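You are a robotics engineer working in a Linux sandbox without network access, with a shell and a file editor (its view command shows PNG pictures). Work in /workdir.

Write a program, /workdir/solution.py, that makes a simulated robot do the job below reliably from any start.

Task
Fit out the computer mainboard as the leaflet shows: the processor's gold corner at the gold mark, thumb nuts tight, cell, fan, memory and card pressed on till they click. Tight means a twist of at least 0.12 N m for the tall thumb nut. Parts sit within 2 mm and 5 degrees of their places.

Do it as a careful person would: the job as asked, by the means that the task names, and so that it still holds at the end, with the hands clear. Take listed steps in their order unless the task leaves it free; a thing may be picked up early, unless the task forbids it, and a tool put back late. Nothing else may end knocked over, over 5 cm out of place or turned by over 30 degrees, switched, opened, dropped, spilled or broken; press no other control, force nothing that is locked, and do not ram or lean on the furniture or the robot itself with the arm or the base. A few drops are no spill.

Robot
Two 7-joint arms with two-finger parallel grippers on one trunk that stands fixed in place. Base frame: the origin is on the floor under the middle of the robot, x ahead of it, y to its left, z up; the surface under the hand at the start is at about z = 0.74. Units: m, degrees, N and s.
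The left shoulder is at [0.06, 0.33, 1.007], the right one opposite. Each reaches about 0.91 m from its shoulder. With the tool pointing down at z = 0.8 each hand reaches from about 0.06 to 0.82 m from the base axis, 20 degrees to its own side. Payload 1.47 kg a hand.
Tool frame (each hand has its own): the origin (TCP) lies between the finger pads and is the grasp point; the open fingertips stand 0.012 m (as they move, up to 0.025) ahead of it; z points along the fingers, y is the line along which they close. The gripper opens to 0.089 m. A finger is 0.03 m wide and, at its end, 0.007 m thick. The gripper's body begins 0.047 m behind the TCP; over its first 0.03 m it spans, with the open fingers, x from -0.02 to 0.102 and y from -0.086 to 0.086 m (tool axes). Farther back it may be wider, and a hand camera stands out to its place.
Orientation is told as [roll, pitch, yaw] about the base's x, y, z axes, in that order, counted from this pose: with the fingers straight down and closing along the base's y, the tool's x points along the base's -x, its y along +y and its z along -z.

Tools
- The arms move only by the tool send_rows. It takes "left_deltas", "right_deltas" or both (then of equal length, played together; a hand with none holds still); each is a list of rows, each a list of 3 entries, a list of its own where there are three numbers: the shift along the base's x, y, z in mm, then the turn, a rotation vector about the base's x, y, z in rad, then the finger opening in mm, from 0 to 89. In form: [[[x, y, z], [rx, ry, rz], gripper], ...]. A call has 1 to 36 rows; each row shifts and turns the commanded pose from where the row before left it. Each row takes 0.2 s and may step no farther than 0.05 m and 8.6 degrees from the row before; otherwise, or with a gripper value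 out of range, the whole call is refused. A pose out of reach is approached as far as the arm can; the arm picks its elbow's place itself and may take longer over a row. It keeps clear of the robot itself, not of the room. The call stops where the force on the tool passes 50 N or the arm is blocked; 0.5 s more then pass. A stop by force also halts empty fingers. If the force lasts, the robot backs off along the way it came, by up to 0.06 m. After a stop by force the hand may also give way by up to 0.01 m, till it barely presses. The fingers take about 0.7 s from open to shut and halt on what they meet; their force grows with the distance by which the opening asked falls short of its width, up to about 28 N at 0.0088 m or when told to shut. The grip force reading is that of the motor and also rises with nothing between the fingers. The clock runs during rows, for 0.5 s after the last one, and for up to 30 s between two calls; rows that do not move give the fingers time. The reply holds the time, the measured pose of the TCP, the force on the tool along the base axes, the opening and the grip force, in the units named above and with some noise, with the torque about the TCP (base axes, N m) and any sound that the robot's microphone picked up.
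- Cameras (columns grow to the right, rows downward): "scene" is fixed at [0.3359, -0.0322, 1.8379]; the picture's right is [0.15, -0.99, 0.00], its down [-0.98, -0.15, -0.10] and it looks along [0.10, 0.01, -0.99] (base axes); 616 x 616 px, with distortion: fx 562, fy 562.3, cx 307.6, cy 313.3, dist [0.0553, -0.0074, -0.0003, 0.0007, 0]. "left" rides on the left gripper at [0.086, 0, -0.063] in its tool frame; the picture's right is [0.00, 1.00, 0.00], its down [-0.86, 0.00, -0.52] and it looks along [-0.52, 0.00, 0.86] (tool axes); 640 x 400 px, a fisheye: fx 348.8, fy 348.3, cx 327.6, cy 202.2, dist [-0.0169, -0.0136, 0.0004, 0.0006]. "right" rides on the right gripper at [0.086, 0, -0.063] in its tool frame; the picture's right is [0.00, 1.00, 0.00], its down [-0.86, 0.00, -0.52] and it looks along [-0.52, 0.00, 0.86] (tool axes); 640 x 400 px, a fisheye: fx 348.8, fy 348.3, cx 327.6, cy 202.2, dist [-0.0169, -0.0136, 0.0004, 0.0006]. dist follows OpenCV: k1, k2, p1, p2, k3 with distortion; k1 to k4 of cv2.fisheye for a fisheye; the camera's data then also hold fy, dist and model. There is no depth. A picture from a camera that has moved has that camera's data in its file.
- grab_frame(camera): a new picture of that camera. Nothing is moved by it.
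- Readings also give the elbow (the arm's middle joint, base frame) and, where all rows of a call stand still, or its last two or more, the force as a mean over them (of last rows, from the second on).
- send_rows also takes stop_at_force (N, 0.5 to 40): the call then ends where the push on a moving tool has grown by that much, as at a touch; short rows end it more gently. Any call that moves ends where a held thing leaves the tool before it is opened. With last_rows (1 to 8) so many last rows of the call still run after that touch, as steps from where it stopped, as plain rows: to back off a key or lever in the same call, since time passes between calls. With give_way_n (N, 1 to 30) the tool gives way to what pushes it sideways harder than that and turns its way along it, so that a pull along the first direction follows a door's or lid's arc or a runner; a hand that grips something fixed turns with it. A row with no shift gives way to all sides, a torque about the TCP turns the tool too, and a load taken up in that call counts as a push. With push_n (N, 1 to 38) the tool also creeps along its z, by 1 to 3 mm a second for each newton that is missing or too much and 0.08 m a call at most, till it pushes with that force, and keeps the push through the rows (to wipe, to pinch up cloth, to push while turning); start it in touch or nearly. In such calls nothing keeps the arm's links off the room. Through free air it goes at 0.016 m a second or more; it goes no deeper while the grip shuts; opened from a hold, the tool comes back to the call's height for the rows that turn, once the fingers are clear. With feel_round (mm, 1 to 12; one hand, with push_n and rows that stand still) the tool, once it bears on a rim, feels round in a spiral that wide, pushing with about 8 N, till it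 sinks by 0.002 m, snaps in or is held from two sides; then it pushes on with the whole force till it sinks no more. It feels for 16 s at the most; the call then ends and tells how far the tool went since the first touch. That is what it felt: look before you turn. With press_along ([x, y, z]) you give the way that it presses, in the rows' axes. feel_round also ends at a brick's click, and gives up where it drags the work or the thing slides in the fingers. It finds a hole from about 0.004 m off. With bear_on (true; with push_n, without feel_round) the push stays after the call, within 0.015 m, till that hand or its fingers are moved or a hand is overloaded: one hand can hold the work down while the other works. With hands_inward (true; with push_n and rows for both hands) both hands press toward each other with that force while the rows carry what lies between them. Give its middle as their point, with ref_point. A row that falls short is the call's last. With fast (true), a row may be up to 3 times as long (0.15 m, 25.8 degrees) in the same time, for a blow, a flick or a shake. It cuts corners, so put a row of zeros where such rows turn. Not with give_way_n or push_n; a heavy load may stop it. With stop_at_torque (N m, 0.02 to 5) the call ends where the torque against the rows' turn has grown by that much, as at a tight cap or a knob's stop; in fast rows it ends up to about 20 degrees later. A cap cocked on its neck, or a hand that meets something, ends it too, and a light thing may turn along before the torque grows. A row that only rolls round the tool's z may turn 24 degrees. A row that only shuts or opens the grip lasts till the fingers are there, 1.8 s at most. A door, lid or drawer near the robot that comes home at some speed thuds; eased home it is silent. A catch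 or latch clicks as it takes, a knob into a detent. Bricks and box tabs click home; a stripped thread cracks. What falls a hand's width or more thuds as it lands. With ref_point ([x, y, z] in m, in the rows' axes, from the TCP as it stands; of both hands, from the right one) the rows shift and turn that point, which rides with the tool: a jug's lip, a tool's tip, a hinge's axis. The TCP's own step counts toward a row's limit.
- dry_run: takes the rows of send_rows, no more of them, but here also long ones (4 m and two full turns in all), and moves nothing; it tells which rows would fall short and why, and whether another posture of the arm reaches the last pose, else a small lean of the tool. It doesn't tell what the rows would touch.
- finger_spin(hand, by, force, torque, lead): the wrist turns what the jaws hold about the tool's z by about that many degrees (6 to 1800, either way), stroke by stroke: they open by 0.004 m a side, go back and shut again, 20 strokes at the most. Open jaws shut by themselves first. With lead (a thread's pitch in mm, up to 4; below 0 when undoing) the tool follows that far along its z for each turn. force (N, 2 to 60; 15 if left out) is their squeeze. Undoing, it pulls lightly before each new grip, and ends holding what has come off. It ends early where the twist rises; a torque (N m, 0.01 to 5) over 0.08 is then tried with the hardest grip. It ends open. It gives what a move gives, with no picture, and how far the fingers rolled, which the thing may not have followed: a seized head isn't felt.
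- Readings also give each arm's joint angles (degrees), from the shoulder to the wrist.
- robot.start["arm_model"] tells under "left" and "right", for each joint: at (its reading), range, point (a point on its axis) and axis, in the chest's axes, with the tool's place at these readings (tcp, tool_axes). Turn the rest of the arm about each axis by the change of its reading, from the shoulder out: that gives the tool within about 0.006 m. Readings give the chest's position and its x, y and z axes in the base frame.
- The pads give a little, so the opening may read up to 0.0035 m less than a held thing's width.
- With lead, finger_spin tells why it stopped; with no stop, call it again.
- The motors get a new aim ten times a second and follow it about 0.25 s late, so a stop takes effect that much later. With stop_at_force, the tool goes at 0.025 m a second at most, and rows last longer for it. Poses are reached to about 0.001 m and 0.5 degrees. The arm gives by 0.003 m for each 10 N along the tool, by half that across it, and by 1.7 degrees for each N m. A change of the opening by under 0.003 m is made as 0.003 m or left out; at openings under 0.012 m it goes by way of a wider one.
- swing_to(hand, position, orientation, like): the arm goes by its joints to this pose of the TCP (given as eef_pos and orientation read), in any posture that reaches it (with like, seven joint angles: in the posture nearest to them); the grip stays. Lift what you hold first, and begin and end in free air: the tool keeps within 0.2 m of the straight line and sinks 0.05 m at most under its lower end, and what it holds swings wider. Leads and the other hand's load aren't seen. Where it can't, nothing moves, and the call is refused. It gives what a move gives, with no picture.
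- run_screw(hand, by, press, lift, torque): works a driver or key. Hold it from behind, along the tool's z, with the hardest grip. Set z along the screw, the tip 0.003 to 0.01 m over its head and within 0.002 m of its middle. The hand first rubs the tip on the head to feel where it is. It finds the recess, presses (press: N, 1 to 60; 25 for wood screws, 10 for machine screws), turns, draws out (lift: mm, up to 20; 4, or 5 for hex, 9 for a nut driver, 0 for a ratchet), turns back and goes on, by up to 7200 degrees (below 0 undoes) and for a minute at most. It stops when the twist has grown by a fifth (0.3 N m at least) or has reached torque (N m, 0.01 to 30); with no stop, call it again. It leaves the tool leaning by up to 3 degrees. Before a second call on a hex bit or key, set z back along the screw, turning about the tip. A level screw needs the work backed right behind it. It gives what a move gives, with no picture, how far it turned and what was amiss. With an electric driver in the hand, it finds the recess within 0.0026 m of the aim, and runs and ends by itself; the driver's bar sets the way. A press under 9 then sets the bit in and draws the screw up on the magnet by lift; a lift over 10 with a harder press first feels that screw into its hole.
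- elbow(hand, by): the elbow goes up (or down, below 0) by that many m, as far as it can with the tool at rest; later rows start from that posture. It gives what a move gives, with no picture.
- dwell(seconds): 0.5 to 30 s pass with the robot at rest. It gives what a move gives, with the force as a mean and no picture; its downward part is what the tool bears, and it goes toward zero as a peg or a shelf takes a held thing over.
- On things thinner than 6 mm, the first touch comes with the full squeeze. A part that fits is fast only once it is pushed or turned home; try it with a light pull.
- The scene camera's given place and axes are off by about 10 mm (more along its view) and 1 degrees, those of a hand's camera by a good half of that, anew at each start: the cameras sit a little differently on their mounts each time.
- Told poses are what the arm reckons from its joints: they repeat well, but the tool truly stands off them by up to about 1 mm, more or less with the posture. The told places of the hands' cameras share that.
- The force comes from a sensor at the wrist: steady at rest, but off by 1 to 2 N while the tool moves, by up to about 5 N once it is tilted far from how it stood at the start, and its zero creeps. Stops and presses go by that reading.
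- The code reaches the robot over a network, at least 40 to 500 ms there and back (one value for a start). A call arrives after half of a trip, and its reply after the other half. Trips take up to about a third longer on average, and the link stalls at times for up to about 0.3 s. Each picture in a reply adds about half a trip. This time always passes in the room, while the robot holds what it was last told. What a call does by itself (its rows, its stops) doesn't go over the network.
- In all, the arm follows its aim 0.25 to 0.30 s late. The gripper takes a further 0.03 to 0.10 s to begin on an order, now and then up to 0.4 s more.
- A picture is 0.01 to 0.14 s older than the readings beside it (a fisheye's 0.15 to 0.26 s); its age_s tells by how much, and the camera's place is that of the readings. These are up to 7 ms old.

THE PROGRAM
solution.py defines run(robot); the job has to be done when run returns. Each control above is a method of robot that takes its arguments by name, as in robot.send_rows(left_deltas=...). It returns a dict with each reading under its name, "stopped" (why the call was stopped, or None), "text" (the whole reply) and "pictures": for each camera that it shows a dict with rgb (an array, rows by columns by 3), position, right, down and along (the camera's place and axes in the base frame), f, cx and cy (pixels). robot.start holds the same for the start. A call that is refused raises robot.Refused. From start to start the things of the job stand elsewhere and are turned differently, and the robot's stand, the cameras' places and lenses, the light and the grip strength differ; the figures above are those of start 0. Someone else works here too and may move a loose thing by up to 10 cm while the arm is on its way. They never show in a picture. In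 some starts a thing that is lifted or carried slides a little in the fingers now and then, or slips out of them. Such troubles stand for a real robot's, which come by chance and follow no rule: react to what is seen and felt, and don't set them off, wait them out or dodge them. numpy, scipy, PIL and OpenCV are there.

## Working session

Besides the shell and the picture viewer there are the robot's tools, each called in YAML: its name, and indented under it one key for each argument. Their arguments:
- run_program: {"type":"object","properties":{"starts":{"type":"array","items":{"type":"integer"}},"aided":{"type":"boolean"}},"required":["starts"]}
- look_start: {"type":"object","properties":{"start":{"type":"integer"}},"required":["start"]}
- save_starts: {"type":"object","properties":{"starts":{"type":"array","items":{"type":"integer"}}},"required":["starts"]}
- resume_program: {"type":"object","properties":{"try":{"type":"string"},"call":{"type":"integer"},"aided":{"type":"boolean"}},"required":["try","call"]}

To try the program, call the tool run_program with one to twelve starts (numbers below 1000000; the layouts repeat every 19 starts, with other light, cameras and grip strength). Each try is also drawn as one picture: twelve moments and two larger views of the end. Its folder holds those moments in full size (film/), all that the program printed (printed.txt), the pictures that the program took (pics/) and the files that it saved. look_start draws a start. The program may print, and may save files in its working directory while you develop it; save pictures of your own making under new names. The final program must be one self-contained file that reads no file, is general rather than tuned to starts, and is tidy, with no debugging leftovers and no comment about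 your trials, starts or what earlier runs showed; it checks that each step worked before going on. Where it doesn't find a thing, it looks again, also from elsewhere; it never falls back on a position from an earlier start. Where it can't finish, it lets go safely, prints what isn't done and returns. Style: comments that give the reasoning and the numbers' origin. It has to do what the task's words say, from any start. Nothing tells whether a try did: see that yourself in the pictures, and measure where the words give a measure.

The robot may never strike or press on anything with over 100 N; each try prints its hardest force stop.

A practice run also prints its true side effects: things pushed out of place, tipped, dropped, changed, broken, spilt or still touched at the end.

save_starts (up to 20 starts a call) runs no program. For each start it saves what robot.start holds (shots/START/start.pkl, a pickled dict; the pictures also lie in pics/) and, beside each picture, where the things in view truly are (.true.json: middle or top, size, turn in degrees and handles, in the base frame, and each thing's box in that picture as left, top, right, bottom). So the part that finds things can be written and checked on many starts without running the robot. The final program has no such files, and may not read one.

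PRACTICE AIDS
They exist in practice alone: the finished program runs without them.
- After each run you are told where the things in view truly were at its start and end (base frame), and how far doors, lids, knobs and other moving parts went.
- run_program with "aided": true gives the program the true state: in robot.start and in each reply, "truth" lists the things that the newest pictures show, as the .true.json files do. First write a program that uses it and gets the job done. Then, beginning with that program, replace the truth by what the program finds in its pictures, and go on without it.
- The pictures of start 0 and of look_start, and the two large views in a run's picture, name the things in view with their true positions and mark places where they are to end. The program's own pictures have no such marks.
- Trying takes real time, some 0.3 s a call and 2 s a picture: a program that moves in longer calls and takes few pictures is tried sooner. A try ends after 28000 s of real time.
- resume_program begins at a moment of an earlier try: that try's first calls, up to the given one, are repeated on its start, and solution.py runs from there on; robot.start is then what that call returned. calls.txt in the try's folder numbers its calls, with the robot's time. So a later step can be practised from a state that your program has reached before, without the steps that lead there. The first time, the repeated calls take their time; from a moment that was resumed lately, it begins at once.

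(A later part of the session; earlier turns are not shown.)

```bash
cd /workdir && wc -l src/*.py devrun.py && cat src/10_geometry.py src/20_vision.py
```

```text
   133 src/10_geometry.py
   320 src/20_vision.py
   135 src/30_models.py
   263 src/40_arm.py
    92 src/45_calibrate.py
   209 src/50_search.py
    89 src/60_grips.py
   235 src/70_plan.py
   633 src/80_job.py
   130 devrun.py
  2239 total
import contextlib
import copy
import functools
import itertools
import re

import cv2
import numpy as np
from numpy.linalg import inv, norm
from scipy.optimize import least_squares
from scipy.spatial.transform import Rotation

# ---------------------------------------------------------------------------
# Poses: 4 x 4 matrices, in mm; angles in degrees
# ---------------------------------------------------------------------------

UP = np.array([0.0, 0.0, 1.0])


def shift(x=0.0, y=0.0, z=0.0):
    pose = np.eye(4)
    pose[:3, 3] = x, y, z
    return pose


def turn(x=0.0, y=0.0, z=0.0):
    """The turn with this rotation vector."""
    pose = np.eye(4)
    pose[:3, :3] = cv2.Rodrigues(np.radians([x, y, z], dtype=float))[0]
    return pose


def over(height):
    """The turn that puts a thing of this height on its head."""
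    return shift(z=height) @ turn(x=180)


def step(six):
    return shift(*six[:3]) @ turn(*six[3:6])


def apply(pose, points):
    return np.asarray(points, float) @ pose[:3, :3].T + pose[:3, 3]


def place_of(pose):
    return pose[:3, 3].copy()


def yaw_of(pose):
    return np.degrees(np.arctan2(pose[1, 0], pose[0, 0]))


def tilt_of(pose):
    """How far the pose's z stands from the vertical."""
    return np.degrees(np.arccos(np.clip(pose[2, 2], -1, 1)))


def turn_between(a, b):
    """The rotation vector (rad, base axes) that takes the axes of a to those of b."""
    return Rotation.from_matrix(b[:3, :3] @ a[:3, :3].T).as_rotvec()


def apart(a, b):
    """The distance and the angle between two poses."""
    return norm(a[:3, 3] - b[:3, 3]), np.degrees(norm(turn_between(a, b)))


def wrapped(angle, period=360):
    return (angle + period / 2) % period - period / 2


def unit(vectors):
    vectors = np.asarray(vectors, float)
    return vectors / np.maximum(norm(vectors, axis=-1, keepdims=True), 1e-9)


def box(x0, x1, y0, y1, z0, z1):
    return np.array([[x0, y0, z0], [x1, y1, z1]], float)


def opposite(corners):
    """A box turned half round the z axis."""
    return np.sort(corners * [-1, -1, 1], axis=0)


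def disc(radius, z0, z1):
    """Three boxes that make up a cylinder, to within 4 % of its radius."""
    return [box(-a, a, -b, b, z0, z1) for a, b in radius * np.array([(0.96, 0.4), (0.73, 0.73), (0.4, 0.96)])]


def hidden(points, eye, boxes):
    """Which points have one of the boxes between them and the eye (all in the boxes' frame)."""
    if not len(boxes):
        return np.zeros(len(points), bool)
    ray = eye - points
    ray[np.abs(ray) < 1e-6] = 1e-6
    cuts = (np.asarray(boxes)[:, :, None] - points) / ray
    enters, leaves = cuts.min(1).max(-1), cuts.max(1).min(-1)
    return ((enters < leaves) & (leaves > 0) & (enters < 1)).any(0)


def solids(pose, boxes):
    """Boxes at a pose (or at many) as rows of their middle, their three axes and their half sizes."""
    boxes, pose = np.asarray(boxes, float), np.asarray(pose)[..., None, :, :]
    axes = np.swapaxes(pose[..., :3, :3], -1, -2)
    middle = pose[..., :3, 3] + np.einsum('...k,...kj->...j', boxes.mean(1), axes)
    parts = middle, axes[..., 0, :], axes[..., 1, :], axes[..., 2, :], (boxes[:, 1] - boxes[:, 0]) / 2
    return np.stack(np.broadcast_arrays(*parts), -2)


def heights(rows):
    """The lowest and the highest point of each of these solids."""
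    half = np.sum(np.abs(rows[:, 1:4, 2]) * rows[:, 4], -1)
    return rows[:, 0, 2] - half, rows[:, 0, 2] + half


def gaps(a, b, far=40.0):
    """The room between each solid of a and each of b: the widest gap along any of their 15
    separating axes. It is negative where they overlap, and is not worked out beyond far."""
    shape, a = a.shape[:-2], a.reshape(-1, 5, 3)
    between = b[:, 0] - a[:, None, 0]
    outside = np.abs(np.einsum('abj,bkj->abk', between, b[:, 1:4])) - b[:, 4]
    near = np.nonzero(outside.max(-1) < far + norm(a[:, None, 4], axis=-1))
    a, b = a[near[0]], b[near[1]]
    crossed = np.cross(a[:, 1:4, None], b[:, None, 1:4]).reshape(-1, 9, 3)
    axes = np.concatenate([a[:, 1:4], b[:, 1:4], unit(crossed + 1e-6)], 1)
    widths = sum(np.abs(axes @ (s[:, 1:4] * s[:, 4, :, None]).transpose(0, 2, 1)).sum(-1) for s in (a, b))
    room = np.full(between.shape[:2], far)
    room[near] = np.minimum((np.abs(np.einsum('nkj,nj->nk', axes, between[near])) - widths).max(1, initial=-np.inf), far)
    return room.reshape(*shape, -1)


# ---------------------------------------------------------------------------
# Seeing: edge models, fitted to the pictures of the hand cameras
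# ---------------------------------------------------------------------------

# How the inside of an outline differs from what lies round it, as weights of red, green
# and blue. The hues sum to zero, so shade and shadow don't count. ANY takes every change.
LIGHT, DARK = unit([1, 1, 1]), unit([-1, -1, -1])
GREEN, GOLD = unit([-1, 1, 0]), unit([1, 0, -1])
BLUE, RED = unit([-1, 0, 1]), unit([2, -1, -1])
ANY = np.zeros(3)


def rect(x0, x1, y0, y1):
    return [(x0, y0), (x1, y0), (x1, y1), (x0, y1)]


def square(x, y, half):
    return rect(x - half, x + half, y - half, y + half)


def circle(x, y, radius, sides=24):
    angles = np.arange(sides) * 2 * np.pi / sides
    return np.c_[np.cos(angles), np.sin(angles)] * radius * 1.004 + (x, y)


class Shape:
    """A thing as short pieces of edge, and as boxes that hide edges and stand in the way."""

    def __init__(self, *boxes):
        self.boxes = list(boxes)
        # A piece: place, direction, outward direction, its two faces' normals, contrast.
        self.pieces = np.zeros((0, 6, 3))

    def edge(self, a, b, outward, face, other_face, contrast, spacing):
        a, b = np.asarray(a, float), np.asarray(b, float)
        count = max(1, round(norm(b - a) / spacing))
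        pieces = np.tile(np.array([a, unit(b - a), unit(outward), face, other_face, contrast]), (count, 1, 1))
        pieces[:, 0] += (np.arange(count)[:, None] + 0.5) / count * (b - a)
        self.pieces = np.concatenate([self.pieces, pieces])
        return self

    def patch(self, outline, z, contrast, spacing=2.0):
        """A flat mark that faces +z. Outlines run anticlockwise."""
        for a, b in zip(outline, np.roll(outline, -1, 0)):
            side = unit([b[1] - a[1], a[0] - b[0], 0])
            self.edge([*a, z], [*b, z], side, UP, np.zeros(3), contrast, spacing)
        return self

    def prism(self, outline, z0, z1, contrast, spacing=2.0):
        """A body of one colour; only its silhouette is looked for."""
        following = np.roll(outline, -1, 0)
        sides = [unit([b[1] - a[1], a[0] - b[0], 0]) for a, b in zip(outline, following)]
        for a, b, side, before in zip(outline, following, sides, np.roll(sides, 1, 0)):
            self.edge([*a, z1], [*b, z1], side + UP, UP, side, contrast, spacing)
            self.edge([*a, z0], [*b, z0], side - UP, -UP, side, contrast, spacing)
            if z1 - z0 > 2 * spacing:
                self.edge([*a, z0], [*a, z1], side + before, before, side, contrast, spacing)
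        return self

    def add(self, other, pose):
        """Takes in another shape, put at this pose."""
        pieces = other.pieces.copy()
        pieces[:, :5] = pieces[:, :5] @ pose[:3, :3].T
        pieces[:, 0] += pose[:3, 3]
        self.pieces = np.concatenate([self.pieces, pieces])
        for corners in other.boxes:
            corners = apply(pose, list(itertools.product(*corners.T)))
            self.boxes.append(np.array([corners.min(0), corners.max(0)]))
        return self

    def seen_from(self, eye):
        """The pieces that show as an outline: one of their faces is turned to the eye, one not."""
        to_eye = unit(eye - self.pieces[:, 0])
        facing = np.einsum('nkj,nj->nk', self.pieces[:, 3:5], to_eye) > 0
        pieces = self.pieces[facing[:, 0] != facing[:, 1]]
        # The boxes are shrunk a little so that they don't hide their own edges.
        shrunk = [b + np.minimum(0.7, (b[1] - b[0]) / 2.5) * [[1], [-1]] for b in self.boxes]
        return pieces[~hidden(pieces[:, 0], eye, shrunk)]


def tip_z(opening):
    """How far the fingertips stand ahead of the TCP. They swing on 55 mm links, which gives
    the stated 12 mm when open and 25 mm at the most."""
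    return np.sqrt(55.0 ** 2 - (opening / 2 - 8.9) ** 2) - 30.04


# Points all over a cube, for the lens bends a box's edges.
CUBE = np.array(list(itertools.product(np.linspace(-1, 1, 5), repeat=3)))


class View:
    """A picture of a hand camera, with the tool's pose and the opening at that moment."""

    def __init__(self, picture, tool, opening, camera):
        self.tool, self.opening, self.camera = tool, opening, camera
        self.raw, self.original = picture['rgb'], self
        self.changed = None  # a mask, if only what has changed since an earlier picture is of interest
        self.blank = np.zeros(self.raw.shape[:2], np.uint8)
        self.focus = np.array([picture['f'], picture.get('fy', picture['f'])])
        self.centre = np.array([picture['cx'], picture['cy']])
        self.dist = np.asarray(picture['dist'], float)[:4]
        self.size = np.array(self.raw.shape[1::-1])
        tip, half = tip_z(opening), opening / 2
        finger = [box(-17, 17, half - 1.5, half + 11, -30, tip + 1.5), box(-20, 20, half - 5, half + 30, -60, tip - 36)]
        self.fingers = finger + [opposite(b) for b in finger]

    @property
    def pose(self):
        return self.tool @ self.camera.mount

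    def without(self, things, margin=2.5):
        """The same view with these things blanked out, lest their edges be taken for another's."""
        view = copy.copy(self)
        view.blank = self.blank.copy()
        for solid in (solid for thing in things for solid in thing.solids):
            hull = self.pixels(apply(inv(self.pose), solid[0] + (CUBE * (solid[4] + margin)) @ solid[1:4]))
            cv2.fillConvexPoly(view.blank, cv2.convexHull(np.int32(hull)), 1)
        return view

    def since(self, earlier, z):
        """The same view, in which only what is new counts. The earlier one is from nearly the
        same place; the two are laid over each other for things at about this height."""
        grid = np.float32(np.indices(self.size)).T
        lens = np.c_[np.diag([*self.focus, 1])[:, :2], [*self.centre, 1]]
        rays = at_height(cv2.fisheye.undistortPoints(grid.reshape(-1, 1, 2), lens, self.dist).reshape(grid.shape), 1.0)
        points = rays * (z - self.pose[2, 3]) / (rays @ self.pose[2, :3])[..., None]
        before = earlier.pixels(apply(inv(earlier.pose) @ self.pose, points))
        # The arm may sway by a pixel, and fine fins flicker from picture to picture.
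        now, then = self.sample(grid, 1.6), np.array([earlier.sample(before + slip, 1.6) for slip in circle(0, 0, 1.3, 6)])
        grain = np.minimum(*(cv2.blur(norm(view.sample(at) - view.sample(at, 1.6), axis=-1), (7, 7))
                             for view, at in ((self, grid), (earlier, before))))
        change = norm(now - np.clip(now, then.min(0), then.max(0)), axis=-1) > 0.14 * (now.mean(-1) + 20) + 2 * grain
        view = copy.copy(self)
        view.changed = cv2.dilate(np.float32(cv2.blur(np.float32(change), (7, 7)) > 0.55), np.ones((7, 7)))
        return view

    def is_new(self, pixels):
        """1 where these pixels show something that counts, else 0."""
        return 1.0 if self.changed is None else cv2.remap(self.changed, np.float32(pixels), None, cv2.INTER_NEAREST)

    def pixels(self, points):
        """Points in the camera's frame to pixels (the fisheye model of OpenCV)."""
        off_axis = np.hypot(points[..., 0], points[..., 1])
        angle = np.minimum(np.arctan2(off_axis, points[..., 2]), 1.4)
        bent = angle * np.polyval([*self.dist[::-1], 1], angle ** 2)
        return points[..., :2] * (bent / np.maximum(off_axis, 1e-9))[..., None] * self.focus + self.centre

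    def shows(self, points, margin=4, fingers=True):
        """Which points (camera frame) lie in the picture, not blanked out nor behind a finger."""
        pixels = self.pixels(points)
        # The lens leaves the picture's corners black, from a radius of about 1.03 f on.
        inside = ((pixels > margin) & (pixels < self.size - 1 - margin)).all(-1)
        inside &= norm((pixels - self.centre) / self.focus, axis=-1) < 1.0
        inside &= self.blank[tuple(np.int32(np.clip(pixels, 0, self.size - 1)).T[::-1])] == 0
        if fingers:
            mount = self.camera.mount
            inside &= ~hidden(apply(mount, points), place_of(mount), self.fingers)
        return inside

    def sample(self, pixels, blur=0.7):
        picture = smoothed(self.original, blur, tuple(self.camera.balance))
        return cv2.remap(picture, pixels.astype(np.float32), None, cv2.INTER_LINEAR, None, cv2.BORDER_REPLICATE)

    def colours(self, points):
        """The colours at those of the points (base frame) that the picture shows."""
        points = apply(inv(self.pose), points)
        points = points[self.shows(points)]
        return self.sample(self.pixels(points)[None])[0] if len(points) else np.zeros((0, 3))

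    def plan(self, grid):
        """The picture laid onto a grid of points (base frame), and where it shows them."""
        points = apply(inv(self.pose), grid)
        return self.sample(self.pixels(points)), self.shows(points.reshape(-1, 3)).reshape(grid.shape[:2])

    def outline(self, shape, relative):
        """The visible pieces of a shape at this pose in the camera's frame: the pieces, their
        pixels, and their outward normals in the picture."""
        return self.trace(shape.seen_from(place_of(inv(relative))), relative)

    def trace(self, pieces, relative):
        pieces = pieces[self.shows(apply(relative, pieces[:, 0]))]
        here, ahead, outside = (self.pixels(apply(relative, pieces[:, 0] + 0.2 * d))
                                for d in (0, pieces[:, 1], pieces[:, 2]))
        normal = unit(ahead - here)[:, ::-1] * [1, -1]
        normal *= np.sign(np.sum(normal * (outside - here), 1))[:, None]
        return pieces, here, normal

    def edges_near(self, pieces, pixels, normal, reach):
        """For each piece the offset (px, along its normal) and the strength of the best edge."""
        offsets = np.arange(-reach - 2, reach + 3)
        line = pixels[:, None] + offsets[:, None] * normal[:, None]
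        across = normal[:, None, ::-1] * [1, -1]
        profile = sum(self.sample(line + k * across) for k in (-1, 0, 1)) / 3
        strength = contrast_of(profile[:, :-2], profile[:, 2:], pieces[:, None, 5], relative=False)
        brightness = profile.mean((1, 2))[:, None] + 40
        before, middle, after = strength[:, :-2], strength[:, 1:-1], strength[:, 2:]
        peak = ((middle >= before) & (middle > after)) * self.is_new(line[:, 2:-2])
        # Among clear edges the nearest wins; a faint one must be much nearer.
        merit = peak * np.clip(middle / brightness, 0, 0.3) ** 0.5 * np.exp(-0.5 * (offsets[2:-2] / (0.7 * reach)) ** 2)
        # Bright metal has highlights just inside its outline, so of its edges the outermost wins.
        farther_out = np.maximum.accumulate((middle * peak)[:, ::-1], 1)[:, ::-1]
        farther_out = np.c_[farther_out[:, 1:], np.zeros(len(pieces))] * ~pieces[:, 5].any(-1)[:, None]
        merit /= 1 + np.clip(farther_out / brightness / CLEAR_EDGE, 0, 1.5) ** 2 / 2
        best = np.arange(len(pieces)), merit.argmax(1)
        curve = np.minimum(before[best] - 2 * middle[best] + after[best], -1e-6)
        fine = np.clip(0.5 * (before[best] - after[best]) / curve, -0.5, 0.5)
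        return offsets[2:-2][best[1]] + fine, (middle * peak / brightness)[best]


@functools.lru_cache(maxsize=8)
def smoothed(view, blur, balance):
    return cv2.GaussianBlur(view.raw * np.float32(balance), (0, 0), blur)


def contrast_of(inside, outside, weights, relative=True):
    change = inside - outside
    contrast = np.where(weights.any(-1), np.einsum('...j,...j', change, weights),
                        0.8 * np.sqrt(np.einsum('...j,...j', change, change)))
    return contrast / (np.einsum('...j->...', inside + outside) / 6 + 40) if relative else contrast


CLEAR_EDGE = 0.06  # relative contrast over 2 px; grain and the mats' shading stay under half of it


def adjust(sightings, spread, reaches=(8, 5, 3, 2)):
    """Finds the unknowns that lay model edges best on picture edges.

    A sighting is (view, shape, relative), where relative(unknowns) is the shape's pose in the
    camera's frame. The unknowns start at zero and are expected within their spread.
    Returns them, and for each sighting the count of visible pieces and of those that match.
    """
    spread = np.asarray(spread, float)
    x = np.zeros(len(spread))
    free = np.flatnonzero(spread)
    for reach in reaches:
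        found = []
        for view, shape, relative in sightings:
            pieces, pixels, normal = view.outline(shape, relative(x))
            if len(pieces):
                offset, strength = view.edges_near(pieces, pixels, normal, reach)
                found.append((view, relative, pieces[:, 0], pixels + offset[:, None] * normal, normal, strength))
        if not found:
            return x, np.zeros((len(sightings), 2))

        def misses(x):
            return np.concatenate([np.sum((view.pixels(apply(relative(x), points)) - edge) * normal, 1)
                                   for view, relative, points, edge, normal, _ in found])

        strength = np.concatenate([f[5] for f in found])
        trust = np.clip(strength / CLEAR_EDGE - 0.5, 0, 1)
        miss = misses(x)
        slopes = np.stack([(misses(x + 0.01 * np.eye(len(x))[i]) - miss) / 0.01 for i in free], 1)
        # Neighbouring pieces err together, so each counts as if good to about 2 px.
        prior, change = 4 / spread[free] ** 2, np.zeros(len(free))
        for scale in np.geomspace(reach, 0.2 * reach + 0.1, 6):
            weight = trust / (1 + ((miss + slopes @ change) / scale) ** 2) ** 1.5
            change = np.linalg.solve(slopes.T @ (slopes * weight[:, None]) + np.diag(prior),
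                                     -slopes.T @ (weight * miss) - prior * x[free])
        x[free] += change
    return x, np.array([matches(view, shape, relative(x)) for view, shape, relative in sightings])


def matches(view, shape, relative):
    """The count of the shape's visible pieces, and of those with a clear edge within a pixel."""
    pieces, pixels, normal = view.outline(shape, relative)
    if not len(pieces):
        return 0, 0
    offset, strength = view.edges_near(pieces, pixels, normal, 2)
    return len(pieces), np.sum(np.clip(strength / CLEAR_EDGE - 0.5, 0, 1) * np.clip(2 - 1.4 * np.abs(offset), 0, 1))


def share(counts):
    """The share of matching pieces; a handful of them proves nothing."""
    visible, matching = np.sum(counts, 0)
    return matching / max(visible, 25)


def refine(shape, views, pose, spread, reaches=(8, 5, 3, 2)):
    """The best pose near this one, and its share of matching edges. The spread (three shifts,
    three turns) counts along the base's axes, round the pose's origin."""
    origin = shift(*place_of(pose))
    axes = inv(origin) @ pose
    sightings = [(view, shape, lambda x, before=inv(view.pose) @ origin: before @ step(x) @ axes) for view in views]
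    x, counts = adjust(sightings, spread, reaches)
    return origin @ step(x) @ axes, share(counts)


def sweep(shape, view, pose, offsets, slack):
    """How well the shape's outline fits (1 at best) at this pose moved by each of the level
    offsets. An edge may be off by about the slack (mm)."""
    to_camera = inv(view.pose)
    whole = shape.seen_from(apply(inv(pose), place_of(view.pose)))
    whole = whole[np.linspace(0, len(whole) - 1, min(len(whole), 80)).astype(int)]
    pieces, pixels, normal = view.trace(whole, to_camera @ pose)
    if len(pieces) < 8:
        return np.zeros(len(offsets))
    # Over a few centimetres the pixels follow the offsets in proportion.
    points = apply(to_camera @ pose, pieces[:, 0])
    slopes = np.array([view.pixels(points + to_camera[:3, k]) - pixels for k in (0, 1)])
    moved = pixels + np.tensordot(offsets, slopes, 1)
    reach = max(1.3, slack * np.median(norm(slopes, axis=-1)))
    blur = max(0.7, round(reach) / 2)
    core, inside, outside, beyond = (view.sample(moved + k * reach * normal, blur) for k in (-2, -1, 1, 2.5))
    fit = contrast_of(inside, outside, pieces[:, 5]) / (2 * CLEAR_EDGE)
    # Bright metal mirrors the ground along its flanks, so its core counts too. And as an edge of
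    # any colour is found all over clutter, it needs plain ground beyond it.
    plain = ~pieces[:, 5].any(-1)
    core, clutter = (contrast_of(c[:, plain], outside[:, plain], ANY) / (2 * CLEAR_EDGE) for c in (core, beyond))
    fit[:, plain] = np.clip(np.maximum(core, fit[:, plain]) - clutter + 0.2, 0, 1)
    return (np.clip(fit, -0.5, 1) * view.is_new(moved)).sum(1) / max(len(pieces), 0.7 * len(whole))


def lattice(x0, x1, y0, y1, pitch):
    return np.stack(np.meshgrid(np.arange(x0, x1 + 1e-6, pitch), np.arange(y0, y1 + 1e-6, pitch), indexing='ij'), -1)


def at_height(places, z):
    return np.concatenate([places, np.broadcast_to(z, places.shape[:-1])[..., None]], -1)
```

```bash
cd /workdir && cat src/30_models.py
```

```text
# ---------------------------------------------------------------------------
# The things, as measured in calibrated close-ups
# ---------------------------------------------------------------------------

TABLE_Z = 740.0
TRAY = 16.4  # from the table to the board's green top, whose middle is the board's origin
SOCKET = np.array([-18.0, 32.0])
STUDS = [SOCKET + (x, y) for y in (37.5, -37.5) for x in (37.5, -37.5)]
STUD_TOP = 26.0
HOLDER = np.array([-58.0, -42.0])
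MEMORY_SLOTS = (54.0, 73.0)
CARD_SLOT = -78.0


def board_shape():
    shape = Shape(box(-106, 106, -106, 106, -TRAY, 0), box(-95, -78, -12, 85, 0, 27), box(83, 94, -31, 23, 0, 12),
                  box(-20, 14, -52, -28, 0, 8), box(-72, -64, 6, 59, 0, 7), box(-47, 9, 79, 87, 0, 5),
                  box(-71, 25, -82, -74, 0, 7), box(33, 47, -79, -57, 0, 6.5),
                  *(box(x - 3.6, x + 3.6, -50, 95, 0, 6.2) for x in MEMORY_SLOTS),
                  *(box(x - 2.5, x + 2.5, y - 2.5, y + 2.5, 0, STUD_TOP) for x, y in STUDS))
    shape.prism(square(0, 0, 94.8), -1.6, 0, GREEN, 6)
    shape.patch([(-49.2, 0.8), (-37.5, 0.8), (-49.2, 12.5)], 0, GOLD, 1.5)
    shape.patch(square(*SOCKET, 17.7), 3.1, GOLD, 2.5).patch(square(*SOCKET, 5.5), 3.1, -GOLD)
    shape.prism(circle(*HOLDER, 12.1), 0, 2.9, -GREEN).patch(rect(-63.2, -52.8, -44.2, -39.8), 1, LIGHT, 1.5)
    for x, y in [(-68, 10 + 9 * k) for k in range(6)] + [(36, -60), (44, -68), (36, -76)]:
        shape.patch(circle(x, y, 3.15, 12), 6.5, LIGHT)
    for chip in square(62, -77, 7), rect(74, 81, -80, -72), rect(22, 32, -44, -36), square(-79.5, -55.5, 4.5):
        shape.prism(chip, 0, 0.8, -GREEN)
    shape.patch(rect(83.3, 93.6, -30.5, 22.5), 11.8, LIGHT, 3)
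    for x in MEMORY_SLOTS:
        shape.patch(rect(x - 3.75, x + 3.75, 90.7, 95.1), 9.6, LIGHT, 1.5)
    shape.patch(rect(-70.7, -66.4, -81.8, -74.2), 9.6, LIGHT, 1.5)
    shape.prism(rect(-66.4, 24.9, -81.7, -74.3), 0, 6.7, BLUE, 4).prism(rect(-20.2, 14.1, -51.7, -28.3), 0, 8, BLUE, 3)
    return shape


BOARD = board_shape()


# Each part has its origin in the middle of its foot, and the board's axes when it is fitted.


def processor_shape():
    shape = Shape(box(-18.75, 18.75, -18.75, 18.75, 0, 1.3), box(-15, 15, -15, 15, 0, 4.4))
    shape.prism(square(0, 0, 18.75), 0, 1.3, GREEN).patch(square(0, 0, 15.1), 4.4, LIGHT)
    shape.add(Shape().patch(square(0, 0, 18.75), 0, ANY), over(0))
    shape.patch([(-14, -14), (-6, -14), (-14, -6)], 4.4, GOLD, 1)
    return shape.patch([(-18.8, -18.8), (-9, -18.8), (-18.8, -9)], 1.3, GOLD, 1.5)


def cell_shape():
    face = Shape().patch(circle(0, 0, 10.1), 3.2, ANY)
    return Shape(*disc(10, 0, 3.2)).add(face, np.eye(4)).add(face, over(3.2))


def spacer_shape():
    end = Shape().patch(circle(0, 0, 6.05, 16), 12, ANY).patch(circle(0, 0, 2.7, 16), 12, DARK)
    return Shape(*disc(6, 0, 12)).add(end, np.eye(4)).add(end, over(12)).prism(circle(0, 0, 6, 16), 0, 12, ANY, 3)


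def sink_shape():
    shape = Shape(box(-28, 28, -28, 28, 0, 33.6)).prism(rect(-27.6, 27.6, -28, 28), 6.3, 33.6, ANY, 4)
    for x in (-13.75, 0, 13.75):  # three of the 21 fins, to tell which way they run
        shape.patch(rect(x - 0.7, x + 0.7, -14, 14), 33.6, LIGHT, 4)
    corner = Shape(box(31, 44, 31, 44, 4.6, 6.3), box(26, 35, 26, 35, 4.6, 6.3), box(20.3, 23.7, 20.3, 23.7, 33, 39))
    corner.patch(circle(37.5, 37.5, 2.95, 12), 6.3, ANY).patch(circle(37.5, 37.5, 7, 16), 6.3, ANY)
    corner.prism(circle(22, 22, 1.7, 8), 33.6, 37.5, RED, 1.2)
    for quarter in range(4):
        shape.add(corner, turn(z=90 * quarter))
    return shape


def fan_shape():
    outline = [p[:2] for k in range(4) for p in apply(turn(z=90 * k), [(27.9, 24, 0), (26.7, 26.7, 0), (24, 27.9, 0)])]
    shape = Shape(box(-28, 28, -28, 28, 0, 15)).prism(outline, 0, 15, DARK, 3).patch(circle(0, 0, 8.1), 14.1, BLUE)
    for x, y in square(0, 0, 22):
        hole = Shape().patch(circle(x, y, 2.3, 8), 15, DARK)
        shape.add(hole, np.eye(4)).add(hole, over(15))
    return shape


def nut_shape():
    shape = Shape(*disc(4.9, 0, 33), *disc(8.85, 33, 45))
    shape.add(Shape().patch(circle(0, 0, 2.4, 8), 0, DARK), over(0))
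    return shape.prism(circle(0, 0, 4.9, 16), 0, 33, ANY).prism(circle(0, 0, 8.85), 33, 45, ANY)


def stick_shape():
    shape = Shape(box(-3.4, 3.4, -63.5, 63.5, 7.7, 33.5), box(-0.7, 0.7, -66.5, 66.5, 0, 12))
    shape.prism(rect(-3.4, 3.4, -63.5, 51.6), 7.7, 33.3, RED, 4).prism(rect(-3.5, 3.5, 51.6, 63.6), 7.7, 33.5, LIGHT, 1.5)
    face = Shape().patch(rect(-30.7, 30.7, 13.4, 28.1), 3.4, -RED, 3).patch(rect(-65, 65, 0.5, 3.6), 0.7, GOLD, 5)
    return shape.add(face, turn(z=90) @ turn(x=90)).add(face, turn(z=-90) @ turn(x=90))


def card_shape():
    """Drawn as it lies on its back, with the gold edge on y = 0, and then stood up."""
    bodies = box(-9.6, 26.2, -48.2, -20.3, 0, 8.5), box(-55.7, -37.9, -39.2, -22.1, 0, 13.1), box(-57.3, -55.8, -62, -10, -1.3, 15.4)
    flat = Shape(box(-56, 42.1, -52.4, -10, -0.8, 0.8), box(-42.1, 42.1, -10, 0, -0.8, 0.8), *bodies)
    flat.prism([(-56, -52.4), (42.1, -52.4), (42.1, 0), (-42.1, 0), (-42.1, -10), (-56, -10)], -0.8, 0.8, BLUE, 3)
    flat.prism(rect(-9.6, 26.2, -48.2, -20.3), 0.8, 8.5, -BLUE, 3).prism(rect(-29.7, -18.1, -26, -16.4), 0.8, 2.4, -BLUE)
    flat.patch(rect(-55.7, -37.9, -39.2, -22.1), 13.1, LIGHT).patch(rect(-57.3, -55.8, -62, -10), 15.4, LIGHT, 3)
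    flat.add(Shape().patch(rect(-57.3, -55.8, 10, 62), 1.3, LIGHT, 3), turn(x=180))
    flat.prism(rect(-27.4, 40.8, -4, -1.1), -0.9, 0.9, GOLD, 3)
    return Shape().add(flat, turn(x=-90))


MAT = unit(DARK - GOLD)  # darker and greyer than the table


def peg_mat_shape():
    shape = Shape(box(-100, 100, -105, 105, 0, 4), box(43, 67, -80, -56, 4, 11), box(-36, -24, -74, -62, 4, 11))
    shape.prism(rect(-100, 100, -105, 105), 0, 4, MAT, 8)
    for x, (y, top) in itertools.product((-72, -24, 24, 72), ((0, 12), (68, 17))):
        shape.add(Shape(box(-2, 2, -2, 2, 4, top)).prism(circle(0, 0, 2, 8), 4, top, DARK, 1.5), shift(x, y))
    return shape


def clip_mat_shape():
    """It looks the same from both ends, so its clips are put at both."""
    clips = [box(x - 5, x + 5, -15, 15, 4, 12) for x in (-74, -31, 31, 74)]
    return Shape(box(-95, 95, -80, 80, 0, 4), *clips).prism(rect(-95, 95, -80, 80), 0, 4, MAT, 8)


# The leaflet is an A3 sheet that leans back by 30 degrees. Its origin is the middle of its
# foot, its x runs up the sheet, and the box takes in the stand behind it.
LEAFLET_LEAN = turn(y=-60)


def leaflet_shape():
    shape = Shape(box(0, 300, -211, 211, -130, 0))
    for a, b, outward in [((0, 210), (0, -210), (-1, 0)), ((0, 210), (150, 210), (0, 1)), ((0, -210), (150, -210), (0, -1))]:
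        shape.edge([*a, 0], [*b, 0], [*outward, 0], UP, np.zeros(3), unit(LIGHT - GOLD), 10)
    return shape
```

```bash
cd /workdir && cat src/40_arm.py src/45_calibrate.py
```

```text
# ---------------------------------------------------------------------------
# The arms
# ---------------------------------------------------------------------------

FINGERS_DOWN = np.diag([-1.0, 1.0, -1.0, 1.0])
# The stated place of a hand camera; its axes are the picture's right, down and along.
STATED_MOUNT = shift(86.3, 0, -63) @ turn(y=-31.15) @ turn(z=90)
WIDE_OPEN = 88.0
HOVER = 45.0  # from this high over a grip, the camera sees the part past the fingertips
RIGHTMOST_ELBOW = -390.0  # the wall on the right stands as near as 0.49 m, and the elbow is thick


def hand(yaw, lean=0.0):
    """Tool axes with the fingers down and the camera towards this bearing. A lean turns the
    tool about the line along which it closes, and raises the camera's side."""
    return turn(z=yaw + 180) @ FINGERS_DOWN @ turn(y=lean)


# Out of the other arm's way, and higher than anything on the table.
PARKING = {'left': shift(330, 380, 980) @ hand(0), 'right': shift(330, -320, 980) @ hand(0)}


class Chain:
    """An arm's kinematics, for many postures at once."""

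    def __init__(self, start, name):
        model = start['arm_model'][name]
        chest = shift(*np.multiply(start['chest position'], 1000))
        chest[:3, :3] = np.transpose(start['chest axes'])
        self.zero, self.range = np.array(model['at']), np.array(model['range'])
        self.points = apply(chest, np.multiply(model['point'], 1000))
        self.axes = unit(model['axis'] @ chest[:3, :3].T)
        tool = shift(*np.multiply(model['tcp'], 1000))
        tool[:3, :3] = Rotation.from_matrix(np.transpose(model['tool_axes'])).as_matrix()
        self.tool = chest @ tool
        self.shoulder = self.points[1]

    def forward(self, joints):
        """The tool's poses, and the joints' points and axes."""
        turns = np.radians(joints - self.zero)[..., None] * self.axes
        turns = Rotation.from_rotvec(turns.reshape(-1, 3)).as_matrix().reshape(-1, 7, 3, 3)
        links = np.tile(np.eye(4), (len(joints), 7, 1, 1))
        links[..., :3, :3] = turns
        links[..., :3, 3] = self.points - np.einsum('njab,jb->nja', turns, self.points)
        for j in range(1, 7):
            links[:, j] = links[:, j - 1] @ links[:, j]
        points = np.einsum('njab,jb->nja', links[..., :3, :3], self.points) + links[..., :3, 3]
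        return links[:, 6] @ self.tool, points, np.einsum('njab,jb->nja', links[..., :3, :3], self.axes)

    def solve(self, poses):
        """Joint angles for these poses, with the elbow straight above the line from shoulder to
        wrist, where it is clear of the room. NaN where a pose is out of reach."""
        poses = np.asarray(poses).reshape(-1, 4, 4)
        out = poses[:, :3, 3] - 250 * poses[:, :3, 2] - self.shoulder
        joints = np.tile([0.0, 20, 0, 90, 0, 70, 0], (len(poses), 1))
        joints[:, 0] = np.degrees(np.arctan2(out[:, 1], out[:, 0])) * self.axes[0, 2]
        moving = [0, 1, 3, 4, 5]
        for _ in range(25):
            # The last joint only rolls the tool, so first the TCP and the tool's z are met.
            tools, points, axes = self.forward(joints)
            miss = np.c_[poses[:, :3, 3] - tools[:, :3, 3], 300 * (poses[:, :3, 2] - tools[:, :3, 2])]
            if np.abs(miss).max() < 0.05:
                break
            slopes = np.concatenate([np.cross(axes, tools[:, None, :3, 3] - points),
                                     300 * np.cross(axes, tools[:, None, :3, 2])], -1)[:, moving]
            change = np.linalg.solve(slopes @ slopes.transpose(0, 2, 1) + 100 * np.eye(5), slopes @ miss[..., None])[..., 0]
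            joints[:, moving] += np.degrees(change / np.maximum(1, np.abs(change).max(1, keepdims=True) / 0.4))
        x, wanted = tools[:, :3, 0], poses[:, :3, 0]
        joints[:, 6] = np.degrees(np.arctan2(np.sum(np.cross(x, wanted) * axes[:, 6], 1), np.sum(x * wanted, 1)))
        inside = ((joints > self.range[:, 0] + 4) & (joints < self.range[:, 1] - 4)).all(1)
        inside &= points[:, 3, 1] > RIGHTMOST_ELBOW
        joints[~inside | (norm(miss, axis=1) > 0.5)] = np.nan
        return joints


class Camera:
    def __init__(self):
        self.mount = STATED_MOUNT
        self.balance = np.ones(3, np.float32)


class Setback(Exception):
    """A step has gone wrong, but may be tried anew."""


class Slipped(Setback):
    def __init__(self, thing):
        super().__init__(f'the {thing.kind.name} has slipped out of the fingers')
        self.thing = thing


class Arm:
    """One arm with its hand camera, its latest readings and what it holds."""

    def __init__(self, robot, name):
        self.robot, self.name, self.partner = robot, name, None
        self.chain, self.camera = Chain(robot.start, name), Camera()
        self.parking = PARKING[name]
        self.too_high = 0.0  # by so much its heights read too high
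        self.load = self.grip = None  # the held thing, in the tool's frame, and how it is held
        self.clicks = 0
        self.take_readings(robot.start)
        self.aim = self.pose  # the commanded pose, from which the rows count
        self.jaws = min(self.opening, WIDE_OPEN)  # the commanded opening

    def take_readings(self, reply):
        def reading(key):
            return np.array(reply[f'{self.name}_{key}'], float)

        self.pose = shift(*1000 * reading('eef_pos') - self.too_high * UP)
        self.pose[:3, :3] = Rotation.from_euler('xyz', reading('orientation'), degrees=True).as_matrix()
        self.pose = self.pose @ FINGERS_DOWN
        self.opening, self.joints, self.force = 1000 * reading('opening'), reading('joint angles'), reading('ft_force')

    def read(self, reply, pushed=False):
        """Takes in the reply to a move of this arm, and tells why it was stopped, if it was."""
        for arm in self, self.partner:
            arm.take_readings(reply)
        self.clicks += bool(re.search('heard:.*(snap|click)', reply['text']))
        # A stop or a push moves the commanded pose, too.
        if reply['stopped'] or pushed:
            self.aim = self.pose
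        for arm in self, self.partner:
            # The pads give by 3.5 mm at the most, and empty jaws shut farther.
            if arm.load and (arm.opening < arm.grip.width - 4.5 or arm is self and 'left the tool' in str(reply['stopped'])):
                thing, arm.load = arm.held, None
                raise Slipped(thing)
        return reply['stopped']

    def count_heights_from(self, too_high):
        self.too_high += too_high
        self.pose, self.aim = shift(z=-too_high) @ self.pose, shift(z=-too_high) @ self.aim

    @property
    def held(self):
        return Thing(self.load.kind, self.pose @ self.load.pose)

    @property
    def solids(self):
        return solids(self.pose, gripper(self.opening))

    def solids_at(self, tools):
        """The hand and its load at these poses."""
        if not self.load:
            return solids(tools, gripper(max(self.jaws, self.opening), min(self.jaws, self.opening)))
        return np.concatenate([solids(tools, gripper(self.opening)),
                               solids(tools @ self.load.pose, self.load.kind.shape.boxes)], -3)

    def look(self):
        picture = self.robot.grab_frame(camera=self.name)['pictures'][self.name]
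        # The camera's axes are told to more digits than the tool's angles.
        axes = np.transpose([picture[key] for key in ('right', 'down', 'along')])
        tool = self.pose.copy()
        tool[:3, :3] = Rotation.from_matrix(axes).as_matrix() @ STATED_MOUNT[:3, :3].T
        return View(picture, tool, self.opening, self.camera)

    def reaches(self, poses):
        return np.isfinite(self.chain.solve(poses)[:, 0])

    def raised(self, pose, z):
        """This pose at least so high, and drawn in or out as far as the arm's reach then demands."""
        inward = unit((self.chain.shoulder - place_of(pose)) * [1, 1, 0])
        poses = [shift(*(by * inward + max(0, z - pose[2, 3]) * UP)) @ pose for by in (0, 10, 25, 50, 90, -30, -70, -120)]
        return poses[self.reaches(poses).argmax()]

    def rows(self, start, end, pace=40.0):
        """The rows of a straight move, with this many mm in each."""
        travel, rotation = place_of(end) - place_of(start), turn_between(start, end)
        count = int(np.ceil(max(norm(travel) / pace, np.degrees(norm(rotation)) / 8, 1e-3)))
        return [[(travel / count).tolist(), (rotation / count).tolist(), self.jaws]] * count

    def still(self, count=1):
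        return [[[0, 0, 0], [0, 0, 0], self.jaws]] * count

    def send(self, rows, **options):
        """Plays the rows, and tells whether one of the stops in the options has ended them."""
        for first in range(0, len(rows), 36):
            for travel, rotation, _ in rows[first:first + 36]:
                self.aim = shift(*place_of(self.aim) + travel) @ turn(*np.degrees(rotation)) @ shift(*-place_of(self.aim)) @ self.aim
            reply = self.robot.send_rows(**{f'{self.name}_deltas': rows[first:first + 36]}, **options)
            if self.read(reply, 'push_n' in options):
                if not options:
                    raise Setback(f'the {self.name} arm was {reply["stopped"]}')
                return True
        return False

    def move(self, *way, pace=40.0, **options):
        """Goes through these poses."""
        rows = [row for a, b in zip((self.aim, *way), way) for row in self.rows(a, b, pace)]
        return self.send(rows + self.still(2), **options)

    def steer(self, pose, pace=40.0, **options):
        """Goes on to this pose from the measured one. Friction leaves the arm about 0.6 mm behind
        its aim, so this is more exact than move, as long as the arm keeps its direction."""
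        return self.send(self.rows(self.pose, pose, pace) + self.still(2), **options)

    def orbit(self, centre, angle, rise, count, **options):
        """Turns about the vertical through the centre, in so many rows."""
        about = shift(*place_of(centre))
        way = [about @ shift(z=rise * part) @ turn(z=angle * part) @ inv(about) @ self.aim for part in np.linspace(0, 1, count + 1)]
        rows = [[(place_of(b) - place_of(a)).tolist(), [0, 0, np.radians(angle / count)], self.jaws] for a, b in zip(way, way[1:])]
        return self.send(rows + self.still(), **options)

    def swing(self, joints):
        """Goes by its joints to this posture, and tells whether the robot found a way there."""
        pose = self.chain.forward(joints[None])[0][0]
        angles = Rotation.from_matrix((pose @ FINGERS_DOWN)[:3, :3]).as_euler('xyz', degrees=True)
        try:
            reply = self.robot.swing_to(hand=self.name, position=((place_of(pose) + self.too_high * UP) / 1000).tolist(),
                                        orientation=angles.tolist(), like=joints.tolist())
        except self.robot.Refused:
            return False
        self.aim = pose
        if self.read(reply):
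            raise Setback(f'the {self.name} arm was {reply["stopped"]}')
        return True

    def set_jaws(self, opening):
        self.jaws = float(np.clip(opening, 0, WIDE_OPEN))
        self.send(self.still(3))

    def take_hold(self, thing, grip):
        """Shuts the jaws on the thing, and tells whether they found its width."""
        self.set_jaws(grip.shut)
        if not -3.5 < self.opening - grip.width < 2:
            return False
        # The jaws centre the thing and square it up; a shift and a turn in their own plane remain.
        miss = inv(self.pose) @ thing.pose @ grip.pose
        miss = shift(miss[0, 3], 0, miss[2, 3]) @ turn(y=np.degrees(np.arctan2(miss[0, 2], miss[2, 2])))
        self.load, self.grip = Thing(thing.kind, miss @ inv(grip.pose)), grip
        return True

    def release(self, opening):
        self.load = None
        self.set_jaws(opening)

    def leave(self, opening):
        """Lets go of a part that has been set down, and rises clear of it."""
        self.release(opening)
        # Fingertips that stand on the processor's rim would catch its edges and draw it up.
        if self.grip.play < 6:
            self.move(shift(z=3) @ self.pose, pace=1.5)
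            self.set_jaws(self.grip.width + 16)
        self.move(shift(z=10) @ self.pose, pace=3)
        self.move(shift(z=HOVER - 10) @ self.aim)

    def press(self, limit):
        """Pushes down till something clicks, or with this force, and tells whether it did."""
        clicks, unloaded = self.clicks, self.force
        outward = unit((place_of(self.pose) - self.chain.shoulder) * [1, 1, 0])
        for _ in range(25):
            force = self.force - unloaded
            if self.clicks > clicks or force[2] > limit:
                break
            # The joints give so that a push downward also pushes outward, which would jam the
            # part. So the aim gives way to the side force, and a fifth of each step goes inward.
            down = 3.0 if force[2] > 3 else 1.5
            travel = 0.2 * force * [1, 1, 0] - down * (UP + 0.2 * outward * (force[2] > 2))
            self.send([[(travel / 2).tolist(), [0, 0, 0], self.jaws]] * 2 + self.still())
        self.move(self.pose, pace=4)
        return self.clicks > clicks


# ---------------------------------------------------------------------------
# Finding the board, and calibrating the hand cameras on it
# ---------------------------------------------------------------------------

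LOOKING_DOWN = 31.0  # the lean at which a hand camera looks straight down


def overhead(x, y, z, yaw=0.0):
    """The tool's pose that has the camera here, looking straight down."""
    axes = hand(yaw, LOOKING_DOWN)
    return shift(*(np.array([x, y, z]) - place_of(axes @ STATED_MOUNT))) @ axes


def board_in(view):
    """The board's pose as this picture alone tells it, or None. It is the largest green thing."""
    grid = lattice(250, 950, -450, 550, 3)
    colours, shown = view.plan(at_height(grid, TABLE_Z + TRAY))
    green = shown & (colours @ GREEN > 0.06 * (colours.mean(-1) + 20))
    green = cv2.morphologyEx(green.astype(np.uint8), cv2.MORPH_CLOSE, np.ones((7, 7), np.uint8))
    count, labels, sizes, _ = cv2.connectedComponentsWithStats(green)
    if count < 2:
        return None
    middle, _, angle = cv2.minAreaRect(grid[labels == 1 + sizes[1:, 4].argmax()].astype(np.float32))
    fits = [refine(BOARD, [view], shift(*middle, TABLE_Z + TRAY) @ turn(z=angle + 90 * quarter), [8, 8, 15, 1, 1, 4],
                   (12, 8, 5, 3, 2)) for quarter in range(4)]
    pose, agreement = max(fits, key=lambda fit: fit[1])
    return pose if agreement > 0.45 else None


def board_near(view, pose, radius):
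    """The board's pose in a picture whose camera may be off by this radius, or None."""
    offsets = lattice(-radius, radius, -radius, radius, 2).reshape(-1, 2)
    best = offsets[np.argsort(-sweep(BOARD, view, pose, offsets, 2.5))[[0, 4, 12]]]
    fits = [refine(BOARD, [view], shift(*offset) @ pose, [4, 4, 8, 1, 1, 2], (10, 6, 4, 3, 2)) for offset in best]
    pose, agreement = max(fits, key=lambda fit: fit[1])
    return pose if agreement > 0.45 else None


def hand_and_eye(sightings, board):
    """The mount and the board's level pose that explain these pairs of a tool pose and the
    board's pose in the camera's frame."""
    corners = at_height(np.array(square(0, 0, 80), float), 0.0)

    def misses(x):
        mount, pose = STATED_MOUNT @ step(x[:6]), board @ step([*x[6:9], 0, 0, x[9]])
        return np.concatenate([(apply(tool @ mount @ seen, corners) - apply(pose, corners)).ravel()
                               for tool, seen in sightings] + [x[:3] / 8, x[3:6] / 0.8])

    x = least_squares(misses, np.zeros(10), loss='soft_l1').x
    return STATED_MOUNT @ step(x[:6]), board @ step([*x[6:9], 0, 0, x[9]])


def polish(camera, views, board):
    """Fits the camera's mount and the board's place on the table to the edges in all these pictures."""
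    mount = camera.mount

    def flat(x):
        return board @ step([*x[6:9], 0, 0, x[9]])

    sightings = [(view, BOARD, lambda x, tool=view.tool: inv(tool @ mount @ step(x[:6])) @ flat(x)) for view in views]
    x, counts = adjust(sightings, [3, 3, 3, 0.5, 0.5, 0.5, 3, 3, 0, 1], (6, 4, 3, 2))
    camera.mount = mount @ step(x[:6])
    return flat(x), share(counts)


def levelled(board):
    """The board's pose, put flat on the table."""
    return shift(*board[:2, 3], TABLE_Z + TRAY) @ turn(z=yaw_of(board))


def colour_balance(views, board):
    """The gains that make the rim of the board's steel tray the slightly bluish grey that it is."""
    rim = [place for along in range(-90, 91, 6) for side in (-102, 102) for place in ((along, side), (side, along))]
    rim = apply(board, at_height(np.array(rim, float), -9.0))
    colour = np.median(np.concatenate([view.colours(rim) for view in views]), 0)
    return np.float32(colour.mean() / colour * [0.98, 0.99, 1.03])


def bare_spots(views, board):
    """Places on the table before the board, those with the plainest surroundings first."""
    grid = at_height(lattice(-260, -100, -140, 140, 2) + board[:2, 3], TABLE_Z)
    clutter = np.inf
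    for view in views:
        colours, shown = view.plan(grid)
        edges = norm(cv2.morphologyEx(colours, cv2.MORPH_GRADIENT, np.ones((3, 3))), axis=-1)
        edges = np.where(shown, edges, 1000).astype(np.float32)
        clutter = np.minimum(clutter, cv2.dilate(edges, np.ones((33, 33)), borderValue=1000))
    return grid[::8, ::8].reshape(-1, 3)[np.argsort(clutter[::8, ::8].ravel())]
```

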